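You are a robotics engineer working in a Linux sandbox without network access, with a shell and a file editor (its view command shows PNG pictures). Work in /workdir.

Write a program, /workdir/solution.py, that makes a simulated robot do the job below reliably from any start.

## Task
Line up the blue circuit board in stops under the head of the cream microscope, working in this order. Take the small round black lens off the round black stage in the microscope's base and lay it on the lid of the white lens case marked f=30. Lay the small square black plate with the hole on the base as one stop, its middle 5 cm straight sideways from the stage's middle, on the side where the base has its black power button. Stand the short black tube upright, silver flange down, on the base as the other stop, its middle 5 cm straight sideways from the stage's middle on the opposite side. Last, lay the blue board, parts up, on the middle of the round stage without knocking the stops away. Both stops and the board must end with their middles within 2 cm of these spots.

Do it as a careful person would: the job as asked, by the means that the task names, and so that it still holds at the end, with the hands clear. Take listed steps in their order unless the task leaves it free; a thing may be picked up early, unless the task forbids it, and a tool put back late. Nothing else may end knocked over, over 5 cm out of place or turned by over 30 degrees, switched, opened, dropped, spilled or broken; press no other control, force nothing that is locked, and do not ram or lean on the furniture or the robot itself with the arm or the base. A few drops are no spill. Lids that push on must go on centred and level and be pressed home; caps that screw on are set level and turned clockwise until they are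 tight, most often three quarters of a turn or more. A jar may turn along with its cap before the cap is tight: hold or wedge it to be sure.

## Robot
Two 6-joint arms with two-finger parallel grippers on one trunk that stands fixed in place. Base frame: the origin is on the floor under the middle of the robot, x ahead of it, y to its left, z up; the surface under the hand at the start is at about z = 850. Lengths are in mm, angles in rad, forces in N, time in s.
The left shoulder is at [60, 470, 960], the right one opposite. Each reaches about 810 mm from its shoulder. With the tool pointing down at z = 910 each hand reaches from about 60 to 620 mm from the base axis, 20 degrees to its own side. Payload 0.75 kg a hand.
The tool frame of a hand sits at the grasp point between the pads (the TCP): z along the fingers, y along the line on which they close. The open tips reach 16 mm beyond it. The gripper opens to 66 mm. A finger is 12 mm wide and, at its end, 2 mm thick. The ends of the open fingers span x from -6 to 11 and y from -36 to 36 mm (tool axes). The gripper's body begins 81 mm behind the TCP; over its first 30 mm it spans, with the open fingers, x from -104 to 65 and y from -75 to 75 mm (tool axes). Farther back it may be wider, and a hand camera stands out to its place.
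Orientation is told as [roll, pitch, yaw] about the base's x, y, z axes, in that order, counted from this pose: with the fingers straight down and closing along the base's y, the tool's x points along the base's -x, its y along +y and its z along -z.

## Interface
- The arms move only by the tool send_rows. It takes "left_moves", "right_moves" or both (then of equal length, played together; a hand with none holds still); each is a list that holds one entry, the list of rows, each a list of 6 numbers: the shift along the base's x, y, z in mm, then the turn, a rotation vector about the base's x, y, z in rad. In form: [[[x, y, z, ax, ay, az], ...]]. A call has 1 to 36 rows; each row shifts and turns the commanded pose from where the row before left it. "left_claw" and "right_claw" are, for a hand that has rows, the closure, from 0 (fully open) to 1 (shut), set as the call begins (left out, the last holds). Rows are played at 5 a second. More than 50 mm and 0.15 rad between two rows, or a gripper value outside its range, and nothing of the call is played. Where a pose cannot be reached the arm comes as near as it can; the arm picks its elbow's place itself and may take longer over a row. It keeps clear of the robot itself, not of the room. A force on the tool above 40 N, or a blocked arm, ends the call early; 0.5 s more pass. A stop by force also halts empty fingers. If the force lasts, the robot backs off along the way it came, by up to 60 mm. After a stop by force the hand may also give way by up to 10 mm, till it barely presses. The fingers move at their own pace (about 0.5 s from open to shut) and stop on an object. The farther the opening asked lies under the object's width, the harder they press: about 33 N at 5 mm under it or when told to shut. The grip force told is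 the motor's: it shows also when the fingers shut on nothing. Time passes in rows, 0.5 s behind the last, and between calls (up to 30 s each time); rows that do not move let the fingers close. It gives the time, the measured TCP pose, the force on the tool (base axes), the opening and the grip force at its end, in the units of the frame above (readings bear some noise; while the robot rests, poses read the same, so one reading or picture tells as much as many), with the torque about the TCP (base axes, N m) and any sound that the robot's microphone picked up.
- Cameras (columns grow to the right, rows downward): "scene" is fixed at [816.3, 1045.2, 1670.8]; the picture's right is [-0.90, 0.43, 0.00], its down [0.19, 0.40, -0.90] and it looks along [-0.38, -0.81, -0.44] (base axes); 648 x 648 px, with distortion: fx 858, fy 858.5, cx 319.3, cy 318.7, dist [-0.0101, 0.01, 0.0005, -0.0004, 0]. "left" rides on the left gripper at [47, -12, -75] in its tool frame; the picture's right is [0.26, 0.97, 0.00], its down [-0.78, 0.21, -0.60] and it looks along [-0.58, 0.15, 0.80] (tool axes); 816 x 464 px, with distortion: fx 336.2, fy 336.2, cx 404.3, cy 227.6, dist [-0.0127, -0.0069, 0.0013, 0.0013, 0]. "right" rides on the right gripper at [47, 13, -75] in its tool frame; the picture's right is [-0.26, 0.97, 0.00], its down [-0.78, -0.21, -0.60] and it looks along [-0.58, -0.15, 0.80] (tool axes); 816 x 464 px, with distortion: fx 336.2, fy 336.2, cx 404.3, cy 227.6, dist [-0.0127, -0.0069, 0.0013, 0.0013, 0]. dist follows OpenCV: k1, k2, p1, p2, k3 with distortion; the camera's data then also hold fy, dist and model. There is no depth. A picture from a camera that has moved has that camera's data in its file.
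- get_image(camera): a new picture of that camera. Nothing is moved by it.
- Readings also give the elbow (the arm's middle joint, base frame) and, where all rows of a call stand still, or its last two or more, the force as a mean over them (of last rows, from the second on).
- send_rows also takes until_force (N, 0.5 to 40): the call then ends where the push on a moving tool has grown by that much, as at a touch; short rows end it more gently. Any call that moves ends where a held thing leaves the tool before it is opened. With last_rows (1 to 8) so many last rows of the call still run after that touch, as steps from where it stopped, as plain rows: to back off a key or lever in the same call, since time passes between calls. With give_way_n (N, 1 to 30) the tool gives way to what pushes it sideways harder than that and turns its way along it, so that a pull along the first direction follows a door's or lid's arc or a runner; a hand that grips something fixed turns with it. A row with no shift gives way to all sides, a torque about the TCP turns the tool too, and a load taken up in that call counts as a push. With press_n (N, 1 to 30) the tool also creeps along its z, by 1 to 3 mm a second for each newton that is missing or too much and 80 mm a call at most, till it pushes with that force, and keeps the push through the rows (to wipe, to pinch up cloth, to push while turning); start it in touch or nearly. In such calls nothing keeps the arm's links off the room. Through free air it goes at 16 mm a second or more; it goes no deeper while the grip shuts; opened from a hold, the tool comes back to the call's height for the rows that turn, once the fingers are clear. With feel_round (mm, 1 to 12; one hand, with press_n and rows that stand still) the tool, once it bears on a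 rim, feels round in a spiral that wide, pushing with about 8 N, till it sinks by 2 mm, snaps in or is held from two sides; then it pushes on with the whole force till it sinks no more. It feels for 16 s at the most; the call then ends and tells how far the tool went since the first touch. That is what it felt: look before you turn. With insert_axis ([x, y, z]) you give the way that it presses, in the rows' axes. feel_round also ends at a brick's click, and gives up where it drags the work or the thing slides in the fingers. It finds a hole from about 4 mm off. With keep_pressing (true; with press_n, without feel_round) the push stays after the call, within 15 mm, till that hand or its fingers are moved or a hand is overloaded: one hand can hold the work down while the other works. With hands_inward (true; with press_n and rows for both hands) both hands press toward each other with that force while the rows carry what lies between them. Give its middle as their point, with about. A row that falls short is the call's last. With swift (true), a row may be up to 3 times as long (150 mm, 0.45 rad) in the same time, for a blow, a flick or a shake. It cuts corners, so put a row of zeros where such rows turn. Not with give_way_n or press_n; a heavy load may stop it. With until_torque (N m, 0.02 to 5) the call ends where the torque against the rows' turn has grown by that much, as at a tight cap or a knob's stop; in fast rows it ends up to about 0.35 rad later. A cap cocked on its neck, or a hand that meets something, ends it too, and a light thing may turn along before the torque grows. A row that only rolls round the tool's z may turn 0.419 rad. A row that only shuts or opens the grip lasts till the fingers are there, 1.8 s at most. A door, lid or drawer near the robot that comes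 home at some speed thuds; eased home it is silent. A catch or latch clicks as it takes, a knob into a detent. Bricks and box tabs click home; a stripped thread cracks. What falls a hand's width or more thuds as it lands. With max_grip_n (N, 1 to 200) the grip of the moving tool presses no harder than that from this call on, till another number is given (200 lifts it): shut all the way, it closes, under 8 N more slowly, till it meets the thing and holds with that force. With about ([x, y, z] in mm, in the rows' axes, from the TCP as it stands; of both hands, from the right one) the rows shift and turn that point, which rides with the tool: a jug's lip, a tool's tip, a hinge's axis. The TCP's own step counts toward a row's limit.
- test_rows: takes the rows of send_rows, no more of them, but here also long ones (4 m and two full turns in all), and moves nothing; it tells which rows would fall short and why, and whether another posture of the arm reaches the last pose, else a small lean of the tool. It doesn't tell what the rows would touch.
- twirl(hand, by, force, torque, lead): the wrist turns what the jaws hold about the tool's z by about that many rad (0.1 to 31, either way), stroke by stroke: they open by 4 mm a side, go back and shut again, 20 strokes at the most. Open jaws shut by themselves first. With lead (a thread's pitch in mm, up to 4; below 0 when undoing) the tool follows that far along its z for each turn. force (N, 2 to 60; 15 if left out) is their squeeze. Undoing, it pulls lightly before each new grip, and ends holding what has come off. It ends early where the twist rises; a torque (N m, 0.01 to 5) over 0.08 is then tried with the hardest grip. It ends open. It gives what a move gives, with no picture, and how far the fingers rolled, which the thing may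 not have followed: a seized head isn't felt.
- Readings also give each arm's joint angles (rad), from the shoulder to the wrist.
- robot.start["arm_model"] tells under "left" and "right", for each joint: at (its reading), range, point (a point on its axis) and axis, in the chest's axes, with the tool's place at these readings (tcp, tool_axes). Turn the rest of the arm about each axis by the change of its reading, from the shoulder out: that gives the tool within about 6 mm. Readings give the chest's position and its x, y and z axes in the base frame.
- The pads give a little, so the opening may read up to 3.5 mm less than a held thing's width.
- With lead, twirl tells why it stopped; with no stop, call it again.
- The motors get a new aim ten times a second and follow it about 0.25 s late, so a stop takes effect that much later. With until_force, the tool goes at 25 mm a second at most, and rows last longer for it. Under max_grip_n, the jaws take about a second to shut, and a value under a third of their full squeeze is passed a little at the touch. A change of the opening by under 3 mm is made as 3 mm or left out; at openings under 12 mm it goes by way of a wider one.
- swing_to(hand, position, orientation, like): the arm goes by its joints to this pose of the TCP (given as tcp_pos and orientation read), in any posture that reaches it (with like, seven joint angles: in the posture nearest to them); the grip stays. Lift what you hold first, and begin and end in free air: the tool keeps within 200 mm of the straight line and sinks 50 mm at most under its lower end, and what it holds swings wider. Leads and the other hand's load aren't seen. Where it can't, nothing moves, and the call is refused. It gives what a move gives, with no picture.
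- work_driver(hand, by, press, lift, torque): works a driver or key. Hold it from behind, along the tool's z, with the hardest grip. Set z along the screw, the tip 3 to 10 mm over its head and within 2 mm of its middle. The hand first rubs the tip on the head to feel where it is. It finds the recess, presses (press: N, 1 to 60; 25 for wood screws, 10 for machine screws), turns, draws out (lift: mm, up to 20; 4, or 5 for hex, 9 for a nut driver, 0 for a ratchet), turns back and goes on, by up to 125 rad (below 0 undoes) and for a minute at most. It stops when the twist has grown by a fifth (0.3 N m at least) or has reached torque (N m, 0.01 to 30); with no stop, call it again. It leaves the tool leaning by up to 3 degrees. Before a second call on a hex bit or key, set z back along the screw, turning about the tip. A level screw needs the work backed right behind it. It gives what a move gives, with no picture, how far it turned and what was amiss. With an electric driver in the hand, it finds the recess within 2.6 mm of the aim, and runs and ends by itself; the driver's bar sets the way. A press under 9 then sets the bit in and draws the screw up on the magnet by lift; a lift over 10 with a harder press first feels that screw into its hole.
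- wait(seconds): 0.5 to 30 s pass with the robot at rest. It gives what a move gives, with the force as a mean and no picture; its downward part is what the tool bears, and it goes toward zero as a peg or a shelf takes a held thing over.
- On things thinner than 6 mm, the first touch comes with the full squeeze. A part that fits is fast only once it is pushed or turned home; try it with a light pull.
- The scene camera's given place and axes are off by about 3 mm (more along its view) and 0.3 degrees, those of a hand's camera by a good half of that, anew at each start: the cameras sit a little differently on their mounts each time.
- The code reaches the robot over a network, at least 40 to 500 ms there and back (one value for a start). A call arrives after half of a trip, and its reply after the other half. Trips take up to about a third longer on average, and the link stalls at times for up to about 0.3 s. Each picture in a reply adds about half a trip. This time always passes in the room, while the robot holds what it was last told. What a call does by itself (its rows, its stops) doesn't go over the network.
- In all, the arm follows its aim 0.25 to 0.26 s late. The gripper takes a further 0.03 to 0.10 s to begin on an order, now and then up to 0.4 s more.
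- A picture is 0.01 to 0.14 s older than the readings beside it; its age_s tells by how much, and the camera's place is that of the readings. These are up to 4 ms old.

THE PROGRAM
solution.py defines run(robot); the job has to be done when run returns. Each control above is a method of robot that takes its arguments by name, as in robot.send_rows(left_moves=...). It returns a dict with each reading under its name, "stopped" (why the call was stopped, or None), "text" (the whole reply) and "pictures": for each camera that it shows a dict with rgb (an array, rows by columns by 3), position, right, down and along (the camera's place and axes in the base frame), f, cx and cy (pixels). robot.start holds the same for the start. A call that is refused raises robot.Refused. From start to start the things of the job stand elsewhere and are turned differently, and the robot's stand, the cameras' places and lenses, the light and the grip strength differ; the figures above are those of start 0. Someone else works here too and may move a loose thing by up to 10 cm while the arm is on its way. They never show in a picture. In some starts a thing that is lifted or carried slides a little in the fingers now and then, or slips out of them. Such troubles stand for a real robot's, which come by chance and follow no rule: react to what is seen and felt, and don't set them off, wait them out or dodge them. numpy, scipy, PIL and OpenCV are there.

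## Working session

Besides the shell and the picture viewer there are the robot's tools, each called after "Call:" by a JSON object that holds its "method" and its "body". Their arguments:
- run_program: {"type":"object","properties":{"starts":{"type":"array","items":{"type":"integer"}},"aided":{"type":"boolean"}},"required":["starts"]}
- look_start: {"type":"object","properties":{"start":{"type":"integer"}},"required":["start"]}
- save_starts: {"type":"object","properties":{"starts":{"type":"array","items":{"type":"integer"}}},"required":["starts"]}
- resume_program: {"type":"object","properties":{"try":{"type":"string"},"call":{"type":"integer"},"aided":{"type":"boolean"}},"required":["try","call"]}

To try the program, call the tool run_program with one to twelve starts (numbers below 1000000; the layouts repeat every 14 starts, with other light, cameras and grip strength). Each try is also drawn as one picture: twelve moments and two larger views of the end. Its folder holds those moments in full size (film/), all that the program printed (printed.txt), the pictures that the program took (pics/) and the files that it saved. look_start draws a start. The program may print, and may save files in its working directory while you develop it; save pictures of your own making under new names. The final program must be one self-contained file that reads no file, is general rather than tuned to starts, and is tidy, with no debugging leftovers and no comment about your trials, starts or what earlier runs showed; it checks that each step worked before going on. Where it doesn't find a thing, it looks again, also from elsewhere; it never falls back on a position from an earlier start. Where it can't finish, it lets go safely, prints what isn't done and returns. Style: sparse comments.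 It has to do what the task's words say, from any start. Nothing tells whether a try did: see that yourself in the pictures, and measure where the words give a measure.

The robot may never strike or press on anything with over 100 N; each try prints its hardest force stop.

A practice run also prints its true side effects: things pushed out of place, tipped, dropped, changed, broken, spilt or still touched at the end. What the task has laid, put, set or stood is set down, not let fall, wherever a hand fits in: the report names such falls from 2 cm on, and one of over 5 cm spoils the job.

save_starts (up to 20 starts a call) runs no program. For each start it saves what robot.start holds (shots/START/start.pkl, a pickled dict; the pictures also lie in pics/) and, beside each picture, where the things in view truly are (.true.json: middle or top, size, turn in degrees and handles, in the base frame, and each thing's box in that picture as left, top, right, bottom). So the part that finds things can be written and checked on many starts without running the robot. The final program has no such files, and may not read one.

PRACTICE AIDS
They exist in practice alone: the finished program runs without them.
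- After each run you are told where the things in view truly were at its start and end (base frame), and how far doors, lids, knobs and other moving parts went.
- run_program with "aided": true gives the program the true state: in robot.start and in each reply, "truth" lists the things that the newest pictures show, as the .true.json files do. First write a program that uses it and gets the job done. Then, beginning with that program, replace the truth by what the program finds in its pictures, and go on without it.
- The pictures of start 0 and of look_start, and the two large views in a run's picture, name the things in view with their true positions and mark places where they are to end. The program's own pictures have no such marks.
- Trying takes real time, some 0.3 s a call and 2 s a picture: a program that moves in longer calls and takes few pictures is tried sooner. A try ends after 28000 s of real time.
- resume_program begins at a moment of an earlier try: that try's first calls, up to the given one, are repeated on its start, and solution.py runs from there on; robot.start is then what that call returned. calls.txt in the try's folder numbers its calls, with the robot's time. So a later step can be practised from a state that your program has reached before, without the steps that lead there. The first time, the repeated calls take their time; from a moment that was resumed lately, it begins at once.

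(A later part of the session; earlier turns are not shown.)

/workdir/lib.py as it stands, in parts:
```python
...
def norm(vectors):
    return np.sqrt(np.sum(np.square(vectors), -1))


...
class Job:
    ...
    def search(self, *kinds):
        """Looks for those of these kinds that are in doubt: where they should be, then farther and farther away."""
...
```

Call:
{"method": "run_program", "body": {"starts": [144,150,152,153,154,155,156,157,158,159,160,161], "aided": true}}

```text
start 144: the program ran to its end; ended at 330 s after 129 calls; force stops 0; side effects: none; picture: runs/022_start144/film.png
truly, at the start (base frame, mm): mounted lens middle [550.0, 100.0, 918.0], turned 180.0 degrees; lens case middle [481.0, 334.0, 861.0], turned -133.0 degrees; cage plate middle [359.0, 90.0, 854.0], turned -142.0 degrees; microscope stage top [550.0, 100.0, 912.0], turned -90.0 degrees; post holder middle [283.0, 122.0, 869.0], turned 159.0 degrees; photodiode board middle [450.0, -46.0, 858.0], turned 180.0 degrees; stereo microscope power button middle [447.0, 170.0, 878.0], slid to -0.0 (shut 0.0, open 2.0); microscope head middle [576.0, 100.0, 1120.0], slid to 23.8 (shut 0.0, open 24.0); microscope zoom knob middle [600.0, 147.0, 1110.0], turned to 0.0 degrees (shut 0.0, open 120.0); stereo microscope middle [580.0, 100.0, 1016.0], turned -90.0 degrees; parts box middle [625.0, 310.0, 864.0], turned -92.0 degrees; plastic wrapping film middle [447.0, 518.0, 853.0], its own corners [[559.0, 650.0, 858.0], [321.0, 625.0, 850.0], [357.0, 386.0, 856.0], [546.0, 406.0, 850.0]], 92% lying open; fibre holder middle [590.0, -160.0, 858.0], turned 180.0 degrees; microscope focus knob middle [680.0, 62.0, 1000.0], turned to 297.3 degrees (shut 0.0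, open 300.0); fibre holder middle [590.0, -270.0, 858.0], turned 180.0 degrees; cleaning swab middle [699.0, 340.0, 856.0], turned -91.0 degrees
truly, at the end (base frame, mm): mounted lens middle [482.0, 334.0, 878.0], turned 180.0 degrees; lens case middle [481.0, 334.0, 861.0], turned -133.0 degrees; cage plate middle [548.0, 153.0, 916.0], turned -180.0 degrees; microscope stage top [550.0, 100.0, 912.0], turned -90.0 degrees; post holder middle [545.0, 47.0, 931.0], turned -180.0 degrees; photodiode board middle [550.0, 100.0, 920.0], turned 179.0 degrees; plastic wrapping film middle [447.0, 518.0, 853.0], its own corners [[559.0, 650.0, 858.0], [321.0, 625.0, 850.0], [357.0, 386.0, 856.0], [546.0, 406.0, 850.0]], 92% lying open; fusion splicer power button middle [563.0, -440.0, 958.0], slid to -0.0 (shut 0.0, open 2.0); splicer wind cover middle [603.0, -570.0, 986.0], turned to -0.0 degrees (shut 0.0, open 100.0); fusion splicer splice button middle [563.0, -655.0, 958.0], slid to -0.0 (shut 0.0, open 2.0); fusion splicer heat button middle [563.0, -700.0, 958.0], slid to -0.0 (shut 0.0, open 2.0)
truly, parts that move: stereo microscope power button slides from 0 (shut) to 2 (open) mm: -0 at the start, -0 to -0 on the way, -0 at the end; microscope head slides from 0 (shut) to 24 (open) mm: 23.8 at the start, 23.8 to 23.8 on the way, 23.8 at the end; microscope zoom knob turns from 0 (shut) to 120 (open) degrees: 0 at the start, 0 to 0 on the way, 0 at the end; microscope focus knob turns from 0 (shut) to 300 (open) degrees: 297.3 at the start, 297.3 to 297.3 on the way, 297.3 at the end; fusion splicer power button slides from 0 (shut) to 2 (open) mm: -0 at the start, -0 to -0 on the way, -0 at the end; splicer wind cover turns from 0 (shut) to 100 (open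) degrees: -0 at the start, -0 to -0 on the way, -0 at the end; fusion splicer splice button slides from 0 (shut) to 2 (open) mm: -0 at the start, -0 to -0 on the way, -0 at the end; fusion splicer heat button slides from 0 (shut) to 2 (open) mm: -0 at the start, -0 to -0 on the way, -0 at the end
Trying again: the left arm was stopped: stopped in row 10 (left hand): the held thing left the tool; the commanded pose is now the measured one
The lens is on its case and the board lies between the stops.
calls 129 looks 34 t 329 cpu 22 miss 0 bad 0

start 150: the program ran to its end; ended at 357 s after 142 calls; force stops 0; side effects: none; picture: runs/022_start150/film.png
truly, at the start (base frame, mm): mounted lens middle [600.0, 150.0, 918.0], turned -180.0 degrees; lens case middle [402.0, 347.0, 861.0], turned -7.0 degrees; cage plate middle [455.0, 64.0, 854.0], turned 49.0 degrees; microscope stage top [600.0, 150.0, 912.0], turned -90.0 degrees; post holder middle [548.0, 17.0, 869.0], turned -64.0 degrees; photodiode board middle [559.0, -83.0, 858.0], turned -180.0 degrees; stereo microscope power button middle [497.0, 220.0, 878.0], slid to -0.0 (shut 0.0, open 2.0); microscope head middle [626.0, 150.0, 1120.0], slid to 23.8 (shut 0.0, open 24.0); microscope zoom knob middle [650.0, 198.0, 1110.0], turned to 0.0 degrees (shut 0.0, open 120.0); fibre holder middle [640.0, -110.0, 858.0], turned 180.0 degrees; stereo microscope middle [630.0, 150.0, 1016.0], turned -90.0 degrees
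truly, at the end (base frame, mm): mounted lens middle [400.0, 349.0, 878.0], turned 180.0 degrees; lens case middle [402.0, 347.0, 861.0], turned -7.0 degrees; cage plate middle [600.0, 202.0, 916.0], turned 90.0 degrees; microscope stage top [600.0, 150.0, 912.0], turned -90.0 degrees; post holder middle [604.0, 96.0, 931.0], turned -39.0 degrees; photodiode board middle [600.0, 152.0, 920.0], turned -178.0 degrees; plastic wrapping film middle [497.0, 568.0, 853.0], its own corners [[609.0, 700.0, 858.0], [370.0, 675.0, 850.0], [407.0, 436.0, 856.0], [596.0, 456.0, 850.0]], 92% lying open; fusion splicer power button middle [613.0, -390.0, 958.0], slid to -0.0 (shut 0.0, open 2.0)
truly, parts that move: stereo microscope power button slides from 0 (shut) to 2 (open) mm: -0 at the start, -0 to -0 on the way, -0 at the end; microscope head slides from 0 (shut) to 24 (open) mm: 23.8 at the start, 23.8 to 23.8 on the way, 23.8 at the end; microscope zoom knob turns from 0 (shut) to 120 (open) degrees: 0 at the start, 0 to 0 on the way, 0 at the end; fusion splicer power button slides from 0 (shut) to 2 (open) mm: -0 at the start, -0 to -0 on the way, -0 at the end; fusion splicer splice button slides from 0 (shut) to 2 (open) mm: -0 at the start, -0 to -0 on the way, -0 at the end; microscope focus knob turns from 0 (shut) to 300 (open) degrees: 297.3 at the start, 297.2 to 297.3 on the way, 297.2 at the end
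The lens is on its case and the board lies between the stops.
calls 142 looks 35 t 356 cpu 24 miss 0 bad 0

start 152: the program ran to its end; ended at 293 s after 112 calls; force stops 0; side effects: none; picture: runs/022_start152/film.png
truly, at the start (base frame, mm): mounted lens middle [550.0, 600.0, 918.0], turned -180.0 degrees; lens case middle [349.0, 798.0, 861.0], turned -92.0 degrees; cage plate middle [422.0, 769.0, 854.0], turned -51.0 degrees; microscope stage top [550.0, 600.0, 912.0], turned -90.0 degrees; post holder middle [351.0, 476.0, 869.0], turned -164.0 degrees; photodiode board middle [337.0, 400.0, 858.0], turned -180.0 degrees; hex driver middle [369.0, -362.0, 861.0], turned -120.0 degrees; stereo microscope power button middle [447.0, 670.0, 878.0], slid to -0.0 (shut 0.0, open 2.0)
truly, at the end (base frame, mm): mounted lens middle [350.0, 793.0, 878.0], turned 180.0 degrees; lens case middle [349.0, 798.0, 861.0], turned -92.0 degrees; cage plate middle [549.0, 650.0, 916.0], turned -1.0 degrees; microscope stage top [550.0, 600.0, 912.0], turned -90.0 degrees; post holder middle [545.0, 544.0, 931.0], turned -150.0 degrees; photodiode board middle [550.0, 599.0, 920.0], turned 179.0 degrees; hex driver middle [369.0, -362.0, 861.0], turned -120.0 degrees; microscope head middle [576.0, 600.0, 1120.0], slid to 23.8 (shut 0.0, open 24.0); stereo microscope power button middle [447.0, 670.0, 878.0], slid to -0.0 (shut 0.0, open 2.0)
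truly, parts that move: stereo microscope power button slides from 0 (shut) to 2 (open) mm: -0 at the start, -0 to -0 on the way, -0 at the end; microscope head slides from 0 (shut) to 24 (open) mm: 23.8 at the start, 23.8 to 23.8 on the way, 23.8 at the end; microscope zoom knob turns from 0 (shut) to 120 (open) degrees: 0 at the start, 0 to 0 on the way, 0 at the end; microscope focus knob turns from 0 (shut) to 300 (open) degrees: 297.3 at the start, 297.2 to 297.3 on the way, 297.2 at the end; hand power meter power button slides from 0 (shut) to 2 (open) mm: -0 at the start, -0 to -0 on the way, -0 at the end; fusion splicer power button slides from 0 (shut) to 2 (open) mm: -0 at the start, -0 to -0 on the way, -0 at the end
Trying again: the plate is not where it was
The lens is on its case and the board lies between the stops.
calls 112 looks 30 t 292 cpu 18 miss 0 bad 0

start 153: the program ran to its end; ended at 270 s after 104 calls; force stops 0; side effects: none; picture: runs/022_start153/film.png
truly, at the start (base frame, mm): mounted lens middle [700.0, 350.0, 918.0], turned -180.0 degrees; lens case middle [536.0, 485.0, 861.0], turned 152.0 degrees; cage plate middle [480.0, 407.0, 854.0], turned 141.0 degrees; microscope stage top [700.0, 350.0, 912.0], turned -90.0 degrees; post holder middle [461.0, 180.0, 869.0], turned 165.0 degrees; photodiode board middle [632.0, 142.0, 858.0], turned -180.0 degrees; hex driver middle [519.0, -612.0, 861.0], turned -120.0 degrees; fusion splicer heat button middle [713.0, -450.0, 958.0], slid to -0.0 (shut 0.0, open 2.0); fusion splicer splice button middle [713.0, -405.0, 958.0], slid to -0.0 (shut 0.0, open 2.0); sleeved splice middle [710.0, -570.0, 853.0], turned -105.0 degrees; splicer wind cover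 middle [753.0, -320.0, 986.0], turned to -0.0 degrees (shut 0.0, open 100.0); sleeved splice middle [740.0, -590.0, 853.0], turned -85.0 degrees; stereo microscope power button middle [597.0, 420.0, 878.0], slid to -0.0 (shut 0.0, open 2.0); fusion splicer power button middle [713.0, -190.0, 958.0], slid to -0.0 (shut 0.0, open 2.0); fusion splicer middle [785.0, -320.0, 947.0], turned -90.0 degrees
truly, at the end (base frame, mm): mounted lens middle [534.0, 486.0, 878.0], turned -179.0 degrees; lens case middle [536.0, 485.0, 861.0], turned 152.0 degrees; cage plate middle [699.0, 401.0, 916.0], turned 95.0 degrees; microscope stage top [700.0, 350.0, 912.0], turned -90.0 degrees; post holder middle [694.0, 297.0, 931.0], turned -176.0 degrees; photodiode board middle [696.0, 349.0, 920.0], turned 179.0 degrees; hex driver middle [519.0, -612.0, 861.0], turned -120.0 degrees
truly, parts that move: fusion splicer heat button slides from 0 (shut) to 2 (open) mm: -0 at the start, -0 to -0 on the way, -0 at the end; fusion splicer splice button slides from 0 (shut) to 2 (open) mm: -0 at the start, -0 to -0 on the way, -0 at the end; splicer wind cover turns from 0 (shut) to 100 (open) degrees: -0 at the start, -0 to -0 on the way, -0 at the end; stereo microscope power button slides from 0 (shut) to 2 (open) mm: -0 at the start, -0 to -0 on the way, -0 at the end; fusion splicer power button slides from 0 (shut) to 2 (open) mm: -0 at the start, -0 to -0 on the way, -0 at the end; microscope head slides from 0 (shut) to 24 (open) mm: 23.8 at the start, 23.8 to 23.8 on the way, 23.8 at the end; microscope zoom knob turns from 0 (shut) to 120 (open) degrees: 0 at the start, 0 to 0 on the way, 0 at the end; microscope focus knob turns from 0 (shut) to 300 (open) degrees: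 297.3 at the start, 297.3 to 297.3 on the way, 297.3 at the end
The lens is on its case and the board lies between the stops.
calls 104 looks 27 t 270 cpu 14 miss 0 bad 0

start 154: the program ran to its end; ended at 257 s after 107 calls; force stops 0; side effects: none; picture: runs/022_start154/film.png
truly, at the start (base frame, mm): mounted lens middle [550.0, -300.0, 918.0], turned -180.0 degrees; lens case middle [511.0, -108.0, 861.0], turned 86.0 degrees; cage plate middle [290.0, -236.0, 854.0], turned -12.0 degrees; microscope stage top [550.0, -300.0, 912.0], turned -90.0 degrees; post holder middle [319.0, -307.0, 869.0], turned -65.0 degrees; photodiode board middle [371.0, -537.0, 858.0], turned -180.0 degrees; microscope head middle [576.0, -300.0, 1120.0], slid to 23.8 (shut 0.0, open 24.0); microscope zoom knob middle [600.0, -252.0, 1110.0], turned to 0.0 degrees (shut 0.0, open 120.0); stereo microscope middle [580.0, -300.0, 1016.0], turned -90.0 degrees; microscope focus knob middle [680.0, -337.0, 1000.0], turned to 297.3 degrees (shut 0.0, open 300.0); fibre holder middle [590.0, -560.0, 858.0], turned 180.0 degrees; plastic wrapping film middle [447.0, 118.0, 853.0], its own corners [[559.0, 250.0, 858.0], [320.0, 225.0, 850.0], [357.0, -14.0, 856.0], [546.0, 6.0, 850.0]], 92% lying open
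truly, at the end (base frame, mm): mounted lens middle [509.0, -108.0, 878.0], turned 180.0 degrees; lens case middle [511.0, -108.0, 861.0], turned 86.0 degrees; cage plate middle [549.0, -247.0, 916.0], turned 0.0 degrees; microscope stage top [550.0, -300.0, 912.0], turned -90.0 degrees; post holder middle [553.0, -353.0, 931.0], turned -27.0 degrees; photodiode board middle [549.0, -301.0, 920.0], turned 180.0 degrees; microscope head middle [576.0, -300.0, 1120.0], slid to 23.8 (shut 0.0, open 24.0); microscope zoom knob middle [600.0, -252.0, 1110.0], turned to 0.0 degrees (shut 0.0, open 120.0)
truly, parts that move: microscope head slides from 0 (shut) to 24 (open) mm: 23.8 at the start, 23.8 to 23.8 on the way, 23.8 at the end; microscope zoom knob turns from 0 (shut) to 120 (open) degrees: 0 at the start, 0 to 0 on the way, 0 at the end; microscope focus knob turns from 0 (shut) to 300 (open) degrees: 297.3 at the start, 297.3 to 297.3 on the way, 297.3 at the end; stereo microscope power button slides from 0 (shut) to 2 (open) mm: -0 at the start, -0 to -0 on the way, -0 at the end
The lens is on its case and the board lies between the stops.
calls 107 looks 27 t 257 cpu 19 miss 0 bad 0

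start 155: the program ran to its end; ended at 262 s after 112 calls; force stops 0; side effects: none; picture: runs/022_start155/film.png
truly, at the start (base frame, mm): mounted lens middle [600.0, -350.0, 918.0], turned -180.0 degrees; lens case middle [394.0, -130.0, 861.0], turned 36.0 degrees; cage plate middle [449.0, -302.0, 854.0], turned 24.0 degrees; microscope stage top [600.0, -350.0, 912.0], turned -90.0 degrees; post holder middle [520.0, -492.0, 869.0], turned -173.0 degrees; photodiode board middle [428.0, -569.0, 858.0], turned -180.0 degrees; stereo microscope power button middle [497.0, -280.0, 878.0], slid to -0.0 (shut 0.0, open 2.0); microscope head middle [626.0, -350.0, 1120.0], slid to 23.8 (shut 0.0, open 24.0); stereo microscope middle [630.0, -350.0, 1016.0], turned -90.0 degrees
truly, at the end (base frame, mm): mounted lens middle [395.0, -129.0, 878.0], turned 180.0 degrees; lens case middle [394.0, -130.0, 861.0], turned 36.0 degrees; cage plate middle [600.0, -298.0, 916.0], turned 90.0 degrees; microscope stage top [600.0, -350.0, 912.0], turned -90.0 degrees; post holder middle [596.0, -402.0, 931.0], turned -162.0 degrees; photodiode board middle [598.0, -350.0, 920.0], turned -180.0 degrees; microscope head middle [626.0, -350.0, 1120.0], slid to 23.8 (shut 0.0, open 24.0); stereo microscope power button middle [497.0, -280.0, 878.0], slid to -0.0 (shut 0.0, open 2.0); microscope zoom knob middle [650.0, -302.0, 1110.0], turned to 0.0 degrees (shut 0.0, open 120.0)
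truly, parts that move: stereo microscope power button slides from 0 (shut) to 2 (open) mm: -0 at the start, -0 to -0 on the way, -0 at the end; microscope head slides from 0 (shut) to 24 (open) mm: 23.8 at the start, 23.8 to 23.8 on the way, 23.8 at the end; microscope focus knob turns from 0 (shut) to 300 (open) degrees: 297.3 at the start, 297.3 to 297.3 on the way, 297.3 at the end; hand power meter power button slides from 0 (shut) to 2 (open) mm: -0 at the start, -0 to -0 on the way, -0 at the end; microscope zoom knob turns from 0 (shut) to 120 (open) degrees: 0 at the start, 0 to 0 on the way, 0 at the end
The lens is on its case and the board lies between the stops.
calls 112 looks 29 t 262 cpu 20 miss 0 bad 1

start 156: the program ran to its end; ended at 245 s after 105 calls; force stops 0; side effects: none; picture: runs/022_start156/film.png
truly, at the start (base frame, mm): mounted lens middle [500.0, -550.0, 918.0], turned -180.0 degrees; lens case middle [423.0, -307.0, 861.0], turned 154.0 degrees; cage plate middle [427.0, -408.0, 854.0], turned 36.0 degrees; microscope stage top [500.0, -550.0, 912.0], turned -90.0 degrees; post holder middle [301.0, -746.0, 869.0], turned 148.0 degrees; photodiode board middle [278.0, -822.0, 858.0], turned -180.0 degrees; microscope head middle [526.0, -550.0, 1120.0], slid to 23.8 (shut 0.0, open 24.0); microscope zoom knob middle [550.0, -502.0, 1110.0], turned to 0.0 degrees (shut 0.0, open 120.0); stereo microscope power button middle [397.0, -480.0, 878.0], slid to -0.0 (shut 0.0, open 2.0); stereo microscope middle [530.0, -550.0, 1016.0], turned -90.0 degrees; parts box middle [575.0, -340.0, 864.0], turned -92.0 degrees
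truly, at the end (base frame, mm): mounted lens middle [422.0, -306.0, 878.0], turned 180.0 degrees; lens case middle [423.0, -307.0, 861.0], turned 154.0 degrees; cage plate middle [498.0, -499.0, 916.0], turned 0.0 degrees; microscope stage top [500.0, -550.0, 912.0], turned -90.0 degrees; post holder middle [494.0, -601.0, 931.0], turned 179.0 degrees; photodiode board middle [500.0, -549.0, 920.0], turned 180.0 degrees; microscope head middle [526.0, -550.0, 1120.0], slid to 23.8 (shut 0.0, open 24.0); microscope zoom knob middle [550.0, -502.0, 1110.0], turned to 0.0 degrees (shut 0.0, open 120.0); stereo microscope power button middle [397.0, -480.0, 878.0], slid to -0.0 (shut 0.0, open 2.0); stereo microscope middle [530.0, -550.0, 1016.0], turned -90.0 degrees
truly, parts that move: microscope head slides from 0 (shut) to 24 (open) mm: 23.8 at the start, 23.8 to 23.8 on the way, 23.8 at the end; microscope zoom knob turns from 0 (shut) to 120 (open) degrees: 0 at the start, 0 to 0 on the way, 0 at the end; stereo microscope power button slides from 0 (shut) to 2 (open) mm: -0 at the start, -0 to -0 on the way, -0 at the end; splicer wind cover turns from 0 (shut) to 100 (open) degrees: -0 at the start, -0 to -0 on the way, -0 at the end
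The lens is on its case and the board lies between the stops.
calls 105 looks 27 t 245 cpu 20 miss 0 bad 0

start 157: the program ran to its end; ended at 232 s after 107 calls; force stops 0; side effects: none; picture: runs/022_start157/film.png
truly, at the start (base frame, mm): mounted lens middle [550.0, -100.0, 918.0], turned -180.0 degrees; lens case middle [499.0, 66.0, 861.0], turned 71.0 degrees; cage plate middle [349.0, 95.0, 854.0], turned 147.0 degrees; microscope stage top [550.0, -100.0, 912.0], turned -90.0 degrees; post holder middle [361.0, -83.0, 869.0], turned -58.0 degrees; photodiode board middle [379.0, -359.0, 858.0], turned -180.0 degrees; stereo microscope power button middle [447.0, -30.0, 878.0], slid to -0.0 (shut 0.0, open 2.0); microscope head middle [576.0, -100.0, 1120.0], slid to 23.8 (shut 0.0, open 24.0); stereo microscope middle [580.0, -100.0, 1016.0], turned -90.0 degrees; microscope focus knob middle [680.0, -137.0, 1000.0], turned to 297.3 degrees (shut 0.0, open 300.0); fibre holder middle [590.0, -360.0, 858.0], turned 180.0 degrees; plastic wrapping film middle [447.0, 318.0, 853.0], its own corners [[559.0, 450.0, 858.0], [320.0, 425.0, 850.0], [357.0, 186.0, 856.0], [546.0, 206.0, 850.0]], 92% lying open; fibre holder middle [590.0, -470.0, 858.0], turned 180.0 degrees; parts box middle [625.0, 110.0, 864.0], turned -92.0 degrees
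truly, at the end (base frame, mm): mounted lens middle [499.0, 66.0, 878.0], turned -172.0 degrees; lens case middle [499.0, 66.0, 861.0], turned 71.0 degrees; cage plate middle [550.0, -50.0, 916.0], turned 90.0 degrees; microscope stage top [550.0, -100.0, 912.0], turned -90.0 degrees; post holder middle [556.0, -155.0, 931.0], turned -27.0 degrees; photodiode board middle [549.0, -100.0, 920.0], turned -180.0 degrees; plastic wrapping film middle [447.0, 318.0, 853.0], its own corners [[559.0, 450.0, 858.0], [320.0, 425.0, 850.0], [357.0, 186.0, 856.0], [546.0, 206.0, 850.0]], 92% lying open; fusion splicer power button middle [563.0, -640.0, 958.0], slid to -0.0 (shut 0.0, open 2.0)
truly, parts that move: stereo microscope power button slides from 0 (shut) to 2 (open) mm: -0 at the start, -0 to -0 on the way, -0 at the end; microscope head slides from 0 (shut) to 24 (open) mm: 23.8 at the start, 23.8 to 23.8 on the way, 23.8 at the end; microscope focus knob turns from 0 (shut) to 300 (open) degrees: 297.3 at the start, 297.2 to 297.3 on the way, 297.2 at the end; fusion splicer power button slides from 0 (shut) to 2 (open) mm: -0 at the start, -0 to -0 on the way, -0 at the end
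The lens is on its case and the board lies between the stops.
calls 107 looks 29 t 232 cpu 18 miss 0 bad 0

start 158: the program ran to its end; ended at 242 s after 105 calls; force stops 0; side effects: none; picture: runs/022_start158/film.png
truly, at the start (base frame, mm): mounted lens middle [550.0, 100.0, 918.0], turned -180.0 degrees; lens case middle [481.0, 334.0, 861.0], turned -132.0 degrees; cage plate middle [359.0, 90.0, 854.0], turned -142.0 degrees; microscope stage top [550.0, 100.0, 912.0], turned -90.0 degrees; post holder middle [283.0, 122.0, 869.0], turned 159.0 degrees; photodiode board middle [450.0, -46.0, 858.0], turned -180.0 degrees; stereo microscope power button middle [447.0, 170.0, 878.0], slid to -0.0 (shut 0.0, open 2.0); microscope head middle [576.0, 100.0, 1120.0], slid to 23.8 (shut 0.0, open 24.0); microscope zoom knob middle [600.0, 148.0, 1110.0], turned to 0.0 degrees (shut 0.0, open 120.0); stereo microscope middle [580.0, 100.0, 1016.0], turned -90.0 degrees; fibre holder middle [590.0, -160.0, 858.0], turned 180.0 degrees; microscope focus knob middle [680.0, 63.0, 1000.0], turned to 297.3 degrees (shut 0.0, open 300.0); fibre holder middle [590.0, -270.0, 858.0], turned 180.0 degrees; parts box middle [625.0, 310.0, 864.0], turned -92.0 degrees
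truly, at the end (base frame, mm): mounted lens middle [481.0, 333.0, 878.0], turned -178.0 degrees; lens case middle [481.0, 334.0, 861.0], turned -132.0 degrees; cage plate middle [549.0, 153.0, 916.0], turned 180.0 degrees; microscope stage top [550.0, 100.0, 912.0], turned -90.0 degrees; post holder middle [546.0, 47.0, 931.0], turned 179.0 degrees; photodiode board middle [550.0, 101.0, 920.0], turned -179.0 degrees; plastic wrapping film middle [447.0, 518.0, 853.0], its own corners [[559.0, 650.0, 858.0], [320.0, 625.0, 850.0], [357.0, 386.0, 856.0], [546.0, 406.0, 850.0]], 92% lying open; fusion splicer power button middle [563.0, -440.0, 958.0], slid to -0.0 (shut 0.0, open 2.0); splicer wind cover middle [603.0, -570.0, 986.0], turned to -0.0 degrees (shut 0.0, open 100.0); fusion splicer splice button middle [563.0, -655.0, 958.0], slid to -0.0 (shut 0.0, open 2.0); fusion splicer heat button middle [563.0, -700.0, 958.0], slid to -0.0 (shut 0.0, open 2.0)
truly, parts that move: stereo microscope power button slides from 0 (shut) to 2 (open) mm: -0 at the start, -0 to -0 on the way, -0 at the end; microscope head slides from 0 (shut) to 24 (open) mm: 23.8 at the start, 23.8 to 23.8 on the way, 23.8 at the end; microscope zoom knob turns from 0 (shut) to 120 (open) degrees: 0 at the start, 0 to 0 on the way, 0 at the end; microscope focus knob turns from 0 (shut) to 300 (open) degrees: 297.3 at the start, 297.2 to 297.3 on the way, 297.2 at the end; fusion splicer power button slides from 0 (shut) to 2 (open) mm: -0 at the start, -0 to -0 on the way, -0 at the end; splicer wind cover turns from 0 (shut) to 100 (open) degrees: -0 at the start, -0 to -0 on the way, -0 at the end; fusion splicer splice button slides from 0 (shut) to 2 (open) mm: -0 at the start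, -0 to -0 on the way, -0 at the end; fusion splicer heat button slides from 0 (shut) to 2 (open) mm: -0 at the start, -0 to -0 on the way, -0 at the end
The lens is on its case and the board lies between the stops.
calls 105 looks 26 t 242 cpu 17 miss 0 bad 0

start 159: the program ran to its end; ended at 329 s after 128 calls; force stops 0; side effects: none; picture: runs/022_start159/film.png
truly, at the start (base frame, mm): mounted lens middle [600.0, -250.0, 918.0], turned -180.0 degrees; lens case middle [431.0, -37.0, 861.0], turned -30.0 degrees; cage plate middle [442.0, -169.0, 854.0], turned -86.0 degrees; microscope stage top [600.0, -250.0, 912.0], turned -90.0 degrees; post holder middle [398.0, -302.0, 869.0], turned 86.0 degrees; photodiode board middle [467.0, -549.0, 858.0], turned -180.0 degrees; microscope head middle [626.0, -250.0, 1120.0], slid to 23.8 (shut 0.0, open 24.0); stereo microscope power button middle [497.0, -180.0, 878.0], slid to -0.0 (shut 0.0, open 2.0); microscope zoom knob middle [650.0, -202.0, 1110.0], turned to 0.0 degrees (shut 0.0, open 120.0); fibre holder middle [640.0, -510.0, 858.0], turned 180.0 degrees; plastic wrapping film middle [497.0, 168.0, 853.0], its own corners [[609.0, 300.0, 858.0], [370.0, 275.0, 850.0], [407.0, 36.0, 856.0], [596.0, 56.0, 850.0]], 92% lying open; stereo microscope middle [630.0, -250.0, 1016.0], turned -90.0 degrees; microscope focus knob middle [730.0, -287.0, 1000.0], turned to 297.3 degrees (shut 0.0, open 300.0); fibre holder middle [640.0, -620.0, 858.0], turned 180.0 degrees
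truly, at the end (base frame, mm): mounted lens middle [429.0, -38.0, 878.0], turned 180.0 degrees; lens case middle [431.0, -37.0, 861.0], turned -30.0 degrees; cage plate middle [599.0, -200.0, 916.0], turned -90.0 degrees; microscope stage top [600.0, -250.0, 912.0], turned -90.0 degrees; post holder middle [605.0, -301.0, 931.0], turned 5.0 degrees; photodiode board middle [598.0, -250.0, 920.0], turned -180.0 degrees; microscope head middle [626.0, -250.0, 1120.0], slid to 23.8 (shut 0.0, open 24.0)
truly, parts that move: microscope head slides from 0 (shut) to 24 (open) mm: 23.8 at the start, 23.8 to 23.8 on the way, 23.8 at the end; stereo microscope power button slides from 0 (shut) to 2 (open) mm: -0 at the start, -0 to -0 on the way, -0 at the end; microscope zoom knob turns from 0 (shut) to 120 (open) degrees: 0 at the start, 0 to 0 on the way, 0 at the end; microscope focus knob turns from 0 (shut) to 300 (open) degrees: 297.3 at the start, 297.2 to 297.3 on the way, 297.2 at the end; fusion splicer power button slides from 0 (shut) to 2 (open) mm: -0 at the start, -0 to -0 on the way, -0 at the end; splicer wind cover turns from 0 (shut) to 100 (open) degrees: -0 at the start, -0 to -0 on the way, -0 at the end; fusion splicer splice button slides from 0 (shut) to 2 (open) mm: -0 at the start, -0 to -0 on the way, -0 at the end; hand power meter power button slides from 0 (shut) to 2 (open) mm: -0 at the start, -0 to -0 on the way, -0 at the end
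The lens is on its case and the board lies between the stops.
calls 128 looks 36 t 329 cpu 39 miss 0 bad 0

start 160: the program ran to its end; ended at 262 s after 106 calls; force stops 0; side effects: none; picture: runs/022_start160/film.png
truly, at the start (base frame, mm): mounted lens middle [700.0, -550.0, 918.0], turned 180.0 degrees; lens case middle [531.0, -434.0, 861.0], turned -107.0 degrees; cage plate middle [453.0, -372.0, 854.0], turned 110.0 degrees; microscope stage top [700.0, -550.0, 912.0], turned -90.0 degrees; post holder middle [462.0, -524.0, 869.0], turned 113.0 degrees; photodiode board middle [463.0, -718.0, 858.0], turned 180.0 degrees
truly, at the end (base frame, mm): mounted lens middle [531.0, -433.0, 878.0], turned -178.0 degrees; lens case middle [531.0, -434.0, 861.0], turned -107.0 degrees; cage plate middle [700.0, -497.0, 916.0], turned 165.0 degrees; microscope stage top [700.0, -550.0, 912.0], turned -90.0 degrees; post holder middle [706.0, -602.0, 931.0], turned 1.0 degrees; photodiode board middle [699.0, -551.0, 920.0], turned 178.0 degrees
truly, parts that move: stereo microscope power button slides from 0 (shut) to 2 (open) mm: -0 at the start, -0 to -0 on the way, -0 at the end; microscope head slides from 0 (shut) to 24 (open) mm: 23.8 at the start, 23.8 to 23.8 on the way, 23.8 at the end; microscope zoom knob turns from 0 (shut) to 120 (open) degrees: 0 at the start, 0 to 0 on the way, 0 at the end; microscope focus knob turns from 0 (shut) to 300 (open) degrees: 297.3 at the start, 297.2 to 297.3 on the way, 297.2 at the end
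The lens is on its case and the board lies between the stops.
calls 106 looks 25 t 262 cpu 14 miss 0 bad 0

start 161: the program ran to its end; ended at 311 s after 110 calls; force stops 0; side effects: none; picture: runs/022_start161/film.png
truly, at the start (base frame, mm): mounted lens middle [550.0, 0.0, 918.0], turned 180.0 degrees; lens case middle [298.0, 231.0, 861.0], turned -90.0 degrees; cage plate middle [319.0, 14.0, 854.0], turned -173.0 degrees; microscope stage top [550.0, 0.0, 912.0], turned -90.0 degrees; post holder middle [304.0, -74.0, 869.0], turned 65.0 degrees; photodiode board middle [496.0, -172.0, 858.0], turned 180.0 degrees; stereo microscope power button middle [447.0, 70.0, 878.0], slid to -0.0 (shut 0.0, open 2.0); microscope head middle [576.0, 0.0, 1120.0], slid to 23.8 (shut 0.0, open 24.0); stereo microscope middle [580.0, 0.0, 1016.0], turned -90.0 degrees; fibre holder middle [590.0, -260.0, 858.0], turned 180.0 degrees; microscope focus knob middle [680.0, -38.0, 1000.0], turned to 297.3 degrees (shut 0.0, open 300.0); plastic wrapping film middle [447.0, 418.0, 853.0], its own corners [[559.0, 550.0, 858.0], [321.0, 525.0, 850.0], [357.0, 286.0, 856.0], [546.0, 306.0, 850.0]], 92% lying open; fibre holder middle [590.0, -370.0, 858.0], turned 180.0 degrees; parts box middle [625.0, 210.0, 864.0], turned -92.0 degrees
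truly, at the end (base frame, mm): mounted lens middle [296.0, 229.0, 878.0], turned -178.0 degrees; lens case middle [298.0, 231.0, 861.0], turned -90.0 degrees; cage plate middle [549.0, 51.0, 916.0], turned 179.0 degrees; microscope stage top [550.0, 0.0, 912.0], turned -90.0 degrees; post holder middle [554.0, -49.0, 931.0], turned 23.0 degrees; photodiode board middle [549.0, -1.0, 920.0], turned -179.0 degrees; plastic wrapping film middle [447.0, 418.0, 853.0], its own corners [[559.0, 550.0, 858.0], [321.0, 525.0, 850.0], [357.0, 286.0, 856.0], [546.0, 306.0, 850.0]], 92% lying open; fusion splicer power button middle [563.0, -540.0, 958.0], slid to -0.0 (shut 0.0, open 2.0)
truly, parts that move: stereo microscope power button slides from 0 (shut) to 2 (open) mm: -0 at the start, -0 to -0 on the way, -0 at the end; microscope head slides from 0 (shut) to 24 (open) mm: 23.8 at the start, 23.8 to 23.8 on the way, 23.8 at the end; microscope focus knob turns from 0 (shut) to 300 (open) degrees: 297.3 at the start, 297.2 to 297.3 on the way, 297.2 at the end; fusion splicer power button slides from 0 (shut) to 2 (open) mm: -0 at the start, -0 to -0 on the way, -0 at the end
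The lens is on its case and the board lies between the stops.
calls 110 looks 28 t 311 cpu 15 miss 0 bad 0
```

```bash
cd /workdir && for s in 150 159 144; do echo == $s; grep "PLAN\|TROUBLE" runs/022_start$s/events.txt | cut -c1-110; done; grep -h '!!' runs/022*/events.txt runs/016_start151/events.txt | cut -c1-220; echo; grep -n "look" runs/022_start159/events.txt | cut -c1-150 | sed -n '14,36p'; echo; python - <<'E'
import re,glob,numpy as np
for f in sorted(glob.glob('runs/022*/events.txt')+['runs/016_start150/events.txt']):
    for l in open(f):
        m=re.search(r'pace (\d+) miss \[(.*?)\] \[(.*?)\] F \[(.*?)\]',l)
        if m and (np.linalg.norm(np.array(m[2].split(),float))>7 and int(m[1])<30 or np.linalg.norm(np.array(m[4].split(),float))>24): print(f[5:17],l[:130].rstrip())
E
```

```text
== 150
PLAN lens left m8.3 tilt 52 az -70>-70 [ 0.8 -0.4  0. ] > [-197.6  196.6  -41. ]
PLAN plate left m8.2 tilt 35 az -40>0 [-145.4  -86.7  -62. ] > [ 0. 52.  0.]
PLAN tube right m5.8 tilt 46 az 76>75 [ -53.9 -128.8  -62. ] > [-160. -180.  -62.]
PLAN tube left m8.2 tilt 46 az -42>5 [-161.  -181.1  -62. ] > [  0. -52.   0.]
PLAN board left m4.5 tilt 46 az -55>-55 [ -40.8 -232.3  -62. ] > [0. 0. 0.]
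== 159
PLAN lens right m8.3 tilt 52 az 5>5 [0.3 0.8 0. ] > [-168.5  212.7  -41. ]
PLAN plate right m9.8 tilt 43 az 4>0 [-157.5   81.9  -62. ] > [ 0. 52.  0.]
PLAN tube right m11.9 tilt 30 az 115>30 [-201.6  -56.1  -62. ] > [  0. -52.   0.]
PLAN board right m7.6 tilt 43 az 35>35 [-131.4 -297.5  -62. ] > [0. 0. 0.]
== 144
PLAN lens left m8.3 tilt 52 az -70>-70 [ 1. -0.  0.] > [-69.5 232.1 -41. ]
PLAN lens left m12.0 tilt 35 az -55>-55 [52.6 65.1  0. ] > [-69.5 232.1 -41. ]
PLAN plate left m2.4 tilt 43 az 38>0 [-190.3   -9.7  -62. ] > [ 0. 52.  0.]
PLAN tube left m6.8 tilt 46 az -16>5 [-262.6   19.8  -62. ] > [  0. -52.   0.]
PLAN board left m10.7 tilt 43 az -15>-15 [ -99.3 -148.   -62. ] > [0. 0. 0.]
TROUBLE the left arm was stopped: stopped in row 10 (left hand): the held thing left the tool; the commanded p
PLAN board left m10.7 tilt 40 az -1>-15 [-180.2 -121.4  -62. ] > [0. 0. 0.]
 look 5 call 15 r cam [  0. -87. 144.] grid stage w 66.0 | lens!! [-24.  52.   0.] e[ 3.1 -6.   0. ] y0 | unsure  btn1.0
 look 10 call 26 l cam [ -0. 139. 204.] grid stage w 66.0 | lens0.8 tube!! [-240.   40.  -62.] e[5.7 0.1 0. ] y13 | unsure  btn0.0

45: look 13 call 45 r cam [-205.   69.   95.] grid  w 65.8 | late0.3 lens1.5 | unsure  btn1.0
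49: look 14 call 49 r cam [-184.   69.   50.] grid  w 59.7 | late0.4 lens1.7 | unsure  btn1.0
55: look 15 call 55 r cam [-96.  41. 123.] grid stage w 39.2 |  | unsure  btn1.0
57: look 16 call 57 r cam [-36.  42. 114.]  stage w 39.2 |  | unsure  btn1.0
64: look 17 call 64 r cam [-71.  41. 144.] grid stage w 65.9 | late1.5 | unsure  btn1.0
67: look 18 call 67 r cam [-181.  -77.  105.] grid  w 65.9 | tube0.7 | unsure  btn1.0
70: look 19 call 70 r cam [-189.  -58.   64.] grid  w 57.9 | tube0.8 | unsure  btn1.0
79: look 20 call 79 r cam [-70. -65. 147.] grid  w 23.0 |  | unsure  btn1.0
81: look 21 call 81 r cam [ -8. -64. 137.] grid  w 23.0 | late1.0 | unsure  btn1.0
90: look 22 call 90 r cam [-16. -76. 170.] grid  w 65.9 | late1.0 tube0.5 | unsure  btn1.0
93: look 23 call 92 r cam [-189. -333.   94.] grid  w 65.9 | oard1.4 | unsure  btn1.0
96: look 24 call 95 r cam [-173. -323.   53.] grid  w 33.9 | oard1.1 | unsure  btn1.0
102: look 25 call 101 r cam [-112.  -26.  125.] grid  w 10.9 |  | unsure  btn1.0
104: look 26 call 103 r cam [-49. -25. 115.] grid  w 10.9 | late0.6 tube0.6 | unsure  btn1.0
111: look 27 call 110 r cam [-59. -36. 159.] grid stage w 65.9 | late1.2 tube1.1 oard1.0 | unsure  btn1.0
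113: look 28 call 112 r cam [-144.   41.  193.] grid  w 65.9 | case0.8 lens2.0 late1.2 oard0.7 | unsure tube btn1.0
115: look 29 call 114 r cam [   3. -161.  197.] grid stage w 65.9 | oard2.0 | unsure tube? btn1.0
117: look 30 call 117 r cam [-147.  -80.  234.] grid  w 65.9 |  | unsure tube? btn1.0
119: look 31 call 119 r cam [-161.   86.  263.] grid  w 65.9 |  | unsure tube? btn1.0
121: look 32 call 121 r cam [ -39. -187.  188.] grid  w 65.9 |  | unsure tube? btn1.0
123: look 33 call 123 r cam [-279. -183.  203.] grid  w 65.9 |  | unsure tube? btn1.0
125: look 34 call 125 r cam [-207.   71.  230.] grid  w 65.9 |  | unsure tube? btn1.0
127: look 35 call 127 r cam [-180. -154.  194.] grid  w 65.9 | tube1.1 | unsure  btn1.0

016_start150   go 3 t15 pace 30 miss [-1.7 -0.8 -2.7] [-0.4  0.1  0.7  0.8 -0.  -1. ] F [-19.  24.  -6.] bend 0.56 w 65.9
016_start150   go 11 t33 pace 30 miss [ 0.2 -0.2 -0.2] [-0.  -0.1  0.2  0.1 -0.3  0. ] F [-10.  21.  -9.] bend 0.94 w 65.9
016_start150   go 66 t164 pace 30 miss [ 2.  -1.4  1.5] [-0.2  0.3 -0.9 -0.1  0.8 -0.2] F [-14. -24.  -9.] bend 0.48 w 65.9
016_start150   go 69 t176 pace 30 miss [ 0.9 -1.5 -3. ] [ 0.  -0.2  0.7 -0.6 -0.5  0.2] F [17. 17.  3.] bend 0.71 w 65.9
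016_start150   go 74 t185 pace 10 miss [-1.5  0.8  1.4] [ 0.1 -0.3  0.3  0.  -0.1  0. ] F [-19. -16.   2.] bend 0.71 w 57.9
016_start150   go 80 t195 pace 4 miss [0.2 0.4 2.9] [ 0.  -0.2 -0.1 -0.2  0.1 -0.4] F [-22. -15.   2.] bend 0.68 w 57.9
016_start150   go 109 t263 pace 10 miss [-4.6 -0.6 -1.8] [-0.4 -0.8  1.7  0.3 -0.5 -0.8] F [-21.  22.  -5.] bend 0.59 w 24.3
016_start150   go 110 t265 pace 4 miss [ 0.6  1.4 -1.1] [ 0.2 -0.   0.2 -0.1 -0.1  0. ] F [-20.  21.  -4.] bend 0.59 w 24.3
016_start150   go 113 t270 pace 4 miss [-0.  -1.3  1.4] [-0.1  0.2 -0.7 -0.1  0.4 -0.2] F [ 25. -24.   2.] bend 0.59 w 24.3
016_start150   go 117 t277 pace 4 miss [-0.5  0.3 -2.8] [-0.  -0.   0.5  0.  -0.3 -0. ] F [-17.  17.  -2.] bend 0.55 w 32.3
016_start150   go 119 t282 pace 10 miss [0.1 0.5 2.2] [-0.  -0.  -0.3  0.2  0.3  0.2] F [ 21. -22.   2.] bend 0.72 w 58.2
016_start150   go 126 t303 pace 10 miss [-1.7  0.3 -1.7] [-0.  -0.3  0.9 -0.7 -0.5  0.6] F [-20.  23.   3.] bend 0.58 w 33.9
022_start144   go 3 t16 pace 30 miss [-0.1  1.5 -1.8] [-0.1  0.   0.6  0.5  0.1 -0.5] F [-16.  29.  -7.] bend 0.51 w 66.0
022_start144   go 11 t42 pace 30 miss [-0.2  1.4  0.5] [ 0.  -0.2  0.2  0.1  0.2 -0. ] F [-10.  21.  -7.] bend 0.78 w 66.0
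022_start144   go 15 t56 pace 30 miss [-0.9 -0.5 -0.4] [-0.1 -0.3  0.8  0.2 -0.9 -0.4] F [-8. 23. -6.] bend 0.77 w 66.0
022_start144   go 24 t82 pace 30 miss [-1.2 -0.6  0.1] [-0.2 -0.4  0.8  0.1 -0.8 -0. ] F [-23.   9.  -6.] bend 0.96 w 66.0
022_start144   go 29 t92 pace 4 miss [ 1.4 -0.2  2.5] [ 0.1 -0.1  0.  -0.3 -0.4  0.2] F [-23.  11.  -3.] bend 0.96 w 52.0
022_start144   go 31 t96 pace 4 miss [ 0.1 -0.2 -1.2] [-0.1  0.2 -0.2  0.3  0.1 -0.2] F [-22.  10.  -2.] bend 0.97 w 52.0
022_start144   go 75 t206 pace 18 miss [-1.2 -0.1  0. ] [-0.1 -0.2  0.2 -0.2 -0.1 -0.1] F [-12.  22.  -3.] bend 0.98 w 24.4
022_start144   go 77 t210 pace 10 miss [-0.3  1.6 -0.7] [ 0.1 -0.4  0.8 -0.  -0.4 -0.2] F [-19.  24.  -4.] bend 0.72 w 24.4
022_start144   go 78 t212 pace 4 miss [ 0.1  0.3 -0.6] [-0.   0.3 -0.5 -0.1  0.5  0.2] F [-18.  25.  -4.] bend 0.72 w 24.4
022_start144   go 80 t215 pace 4 miss [-0.7  0.   1.3] [-0.1 -0.1 -0.   0.   0.2  0.2] F [-19.  23.  -3.] bend 0.69 w 24.4
022_start144   go 84 t224 pace 4 miss [ 1.9 -0.9  8.1] [ 0.  -0.3 -0.7  0.1  0.2  0.1] F [ 19. -25.   0.] bend 0.71 w 32.4
022_start144   go 86 t229 pace 10 miss [-1.2  0.2 -3.3] [-0.1  0.   0.6  0.3 -0.2 -0.4] F [ 18. -24.   1.] bend 0.82 w 58.4
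022_start144   go 103 t268 pace 30 miss [-1.3 -0.6 -1. ] [-0.1 -0.   0.2 -0.1  0.   0.1] F [-15.  25. -15.] bend 0.56 w 66.0
022_start150   go 3 t15 pace 30 miss [-2.9  0.1 -3.9] [-0.5 -0.2  1.5  0.9 -0.2 -1.4] F [-18.  23.  -5.] bend 0.56 w 65.9
022_start150   go 11 t33 pace 30 miss [-0.  -1.3 -0.4] [-0.2  0.2 -0.2  0.3 -0.  -0.3] F [-11.  24.  -9.] bend 0.76 w 65.9
022_start150   go 15 t44 pace 30 miss [ 0.6 -1.3  0.5] [-0.   0.3 -0.5  0.   0.1 -0.1] F [-15.  20.  -9.] bend 0.81 w 65.9
022_start150   go 67 t178 pace 30 miss [ 0.8  1.1 -2.1] [-0.   0.8 -1.2 -0.1  0.6  0.6] F [-21. -17.  -3.] bend 0.52 w 65.9
022_start150   go 69 t181 pace 30 miss [ 0.1 -0.6 -0.9] [-0.  -0.3  0.8  0.5 -0.7 -0.8] F [21. 15. -1.] bend 0.75 w 65.9
022_start150   go 72 t187 pace 10 miss [-1.1  0.9 -1.1] [ 0.2  0.1 -0.2 -0.4  0.2  0.3] F [-19. -15.   2.] bend 0.70 w 57.9
022_start150   go 78 t200 pace 18 miss [-1.9  1.9 -7.6] [ 0.4  0.9 -0.2 -0.4 -0.2  0.4] F [7. 4. 2.] bend 1.43 w 23.8
022_start150   go 107 t266 pace 10 miss [ 0.4 -0.6  0.6] [ 0.   0.1 -0.4 -0.3  0.2  0.4] F [-19.  19.  -4.] bend 0.80 w 24.3
022_start150   go 115 t281 pace 10 miss [-1.3 -0.7 -0.5] [-0.1  0.   0.  -0.1  0.1  0.4] F [ 18. -19.  -2.] bend 0.92 w 58.2
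022_start150   go 122 t302 pace 10 miss [-0.6 -0.9  0.8] [-0.1  0.1 -0.4  0.5  0.4 -0.7] F [-21.  26.  -0.] bend 0.59 w 33.9
022_start152   go 11 t35 pace 30 miss [-0.2  1.1  1.6] [ 0.1 -0.1 -0.1 -0.  -0.2 -0.1] F [-12. -21. -10.] bend 0.71 w 66.0
022_start153   go 11 t32 pace 30 miss [ 0.8 -1.1 -1.2] [-0.1  0.7 -0.9  0.   0.6 -0.3] F [-24.  10.  -9.] bend 0.59 w 66.0
022_start154   go 11 t29 pace 30 miss [ 0.2  0.6 -0.9] [-0.   0.1 -0.1  0.2 -0.1  0. ] F [-14. -23. -11.] bend 0.65 w 66.0
022_start155   go 11 t28 pace 30 miss [-1.4 -1.2 -3.4] [-0.1 -0.   0.9  0.3 -0.1 -0.1] F [-15. -19.  -9.] bend 0.59 w 66.0
022_start156   go 14 t43 pace 30 miss [-0.9 -0.4 -1.3] [-0.1  0.2 -0.1 -0.   0.2 -0.3] F [-7. 22. -9.] bend 0.95 w 66.0
022_start157   go 5 t18 pace 30 miss [-0.4 -0.6  0.5] [-0.1 -0.1 -0.   0.2  0.2 -0.4] F [-11. -18. -12.] bend 0.73 w 66.0
022_start157   go 11 t32 pace 30 miss [-0.9  0.  -0.2] [-0.   0.2 -0.3  0.2  0.4 -0.1] F [-15. -22.  -8.] bend 0.48 w 66.0
022_start157   go 28 t68 pace 10 miss [-0.8 -0.2 -3.6] [ 0.   0.   0.6 -0.2 -0.4  0.3] F [-13. -21.   2.] bend 0.62 w 28.6
022_start157   go 29 t70 pace 4 miss [ 0.4  0.1 -1. ] [-0.   0.1 -0.  -0.1 -0.1 -0.2] F [-12. -23.   1.] bend 0.62 w 28.6
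022_start157   go 35 t82 pace 10 miss [-0.7  0.   0.8] [ 0.  -0.3  0.4 -0.2 -0.3  0.2] F [13. 26. -3.] bend 0.68 w 51.6
022_start158   go 11 t39 pace 30 miss [ 0.9  0.2 -1.3] [ 0.  -0.   0.4  0.4 -0.5 -0.2] F [-13.  21.  -6.] bend 0.94 w 65.9
022_start158   go 67 t160 pace 18 miss [ 0.3  1.6 -4.1] [ 0.1 -0.   0.8  0.4 -0.6 -0.6] F [-13.  22.  -3.] bend 0.98 w 24.2
022_start158   go 69 t164 pace 10 miss [-1.   2.1 -1.9] [ 0.1 -0.4  1.   0.  -0.3 -0.2] F [-18.  24.  -4.] bend 0.72 w 24.2
022_start158   go 70 t166 pace 4 miss [ 0.4 -0.1 -0.8] [ 0.   0.4 -0.7 -0.2  0.5  0.4] F [-18.  27.  -4.] bend 0.72 w 24.2
022_start158   go 72 t168 pace 4 miss [-0.5 -1.3 -2.1] [-0.   0.   0.4 -0.  -0.6 -0.1] F [-18.  23.  -2.] bend 0.70 w 24.2
022_start158   go 78 t182 pace 10 miss [-0.4  1.  -3.7] [ 0.  -0.1  0.9  0.2 -0.5 -0.3] F [ 16. -23.  -0.] bend 0.83 w 58.1
022_start159   go 11 t30 pace 30 miss [-0.5  1.2 -1.5] [ 0.1  0.   0.3  0.2 -0.4 -0. ] F [-18. -26. -13.] bend 0.51 w 65.9
022_start159   go 14 t43 pace 30 miss [-0.5  0.6  1.7] [ 0.  -0.2  0.1  0.2 -0.  -0.1] F [-23.   2.  -9.] bend 0.60 w 65.9
022_start159   go 113 t268 pace 30 miss [-0.9  0.7 -0.5] [ 0.  -0.3  0.6  0.1 -0.3 -0.1] F [-24.   3.  -7.] bend 0.87 w 65.9
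022_start159   go 118 t289 pace 30 miss [-1.2 -1.5  1.1] [-0.1 -0.3  0.2  0.2  0.2 -0.2] F [-14. -20. -10.] bend 0.79 w 65.9
022_start161   go 5 t21 pace 30 miss [ 0.3 -1.5  2.4] [-0.  -0.1 -0.   0.2 -0.5  0.2] F [-11.  21.  -9.] bend 0.96 w 65.9
022_start161   go 48 t130 pace 10 miss [-0.1 -0.5 -0.5] [-0.   0.2 -0.3 -0.2  0.3  0.1] F [-16.  22.  -2.] bend 0.86 w 39.3
022_start161   go 54 t144 pace 10 miss [0.7 0.6 0.9] [ 0.1  0.  -0.1  0.1  0.1  0.2] F [ 14. -20.  -1.] bend 0.95 w 60.3
022_start161   go 98 t269 pace 10 miss [-1.1 -0.5 -1.1] [ 0.1 -0.3  0.8 -0.6 -0.4  0.6] F [-17. -22.  -4.] bend 0.80 w 11.1
```

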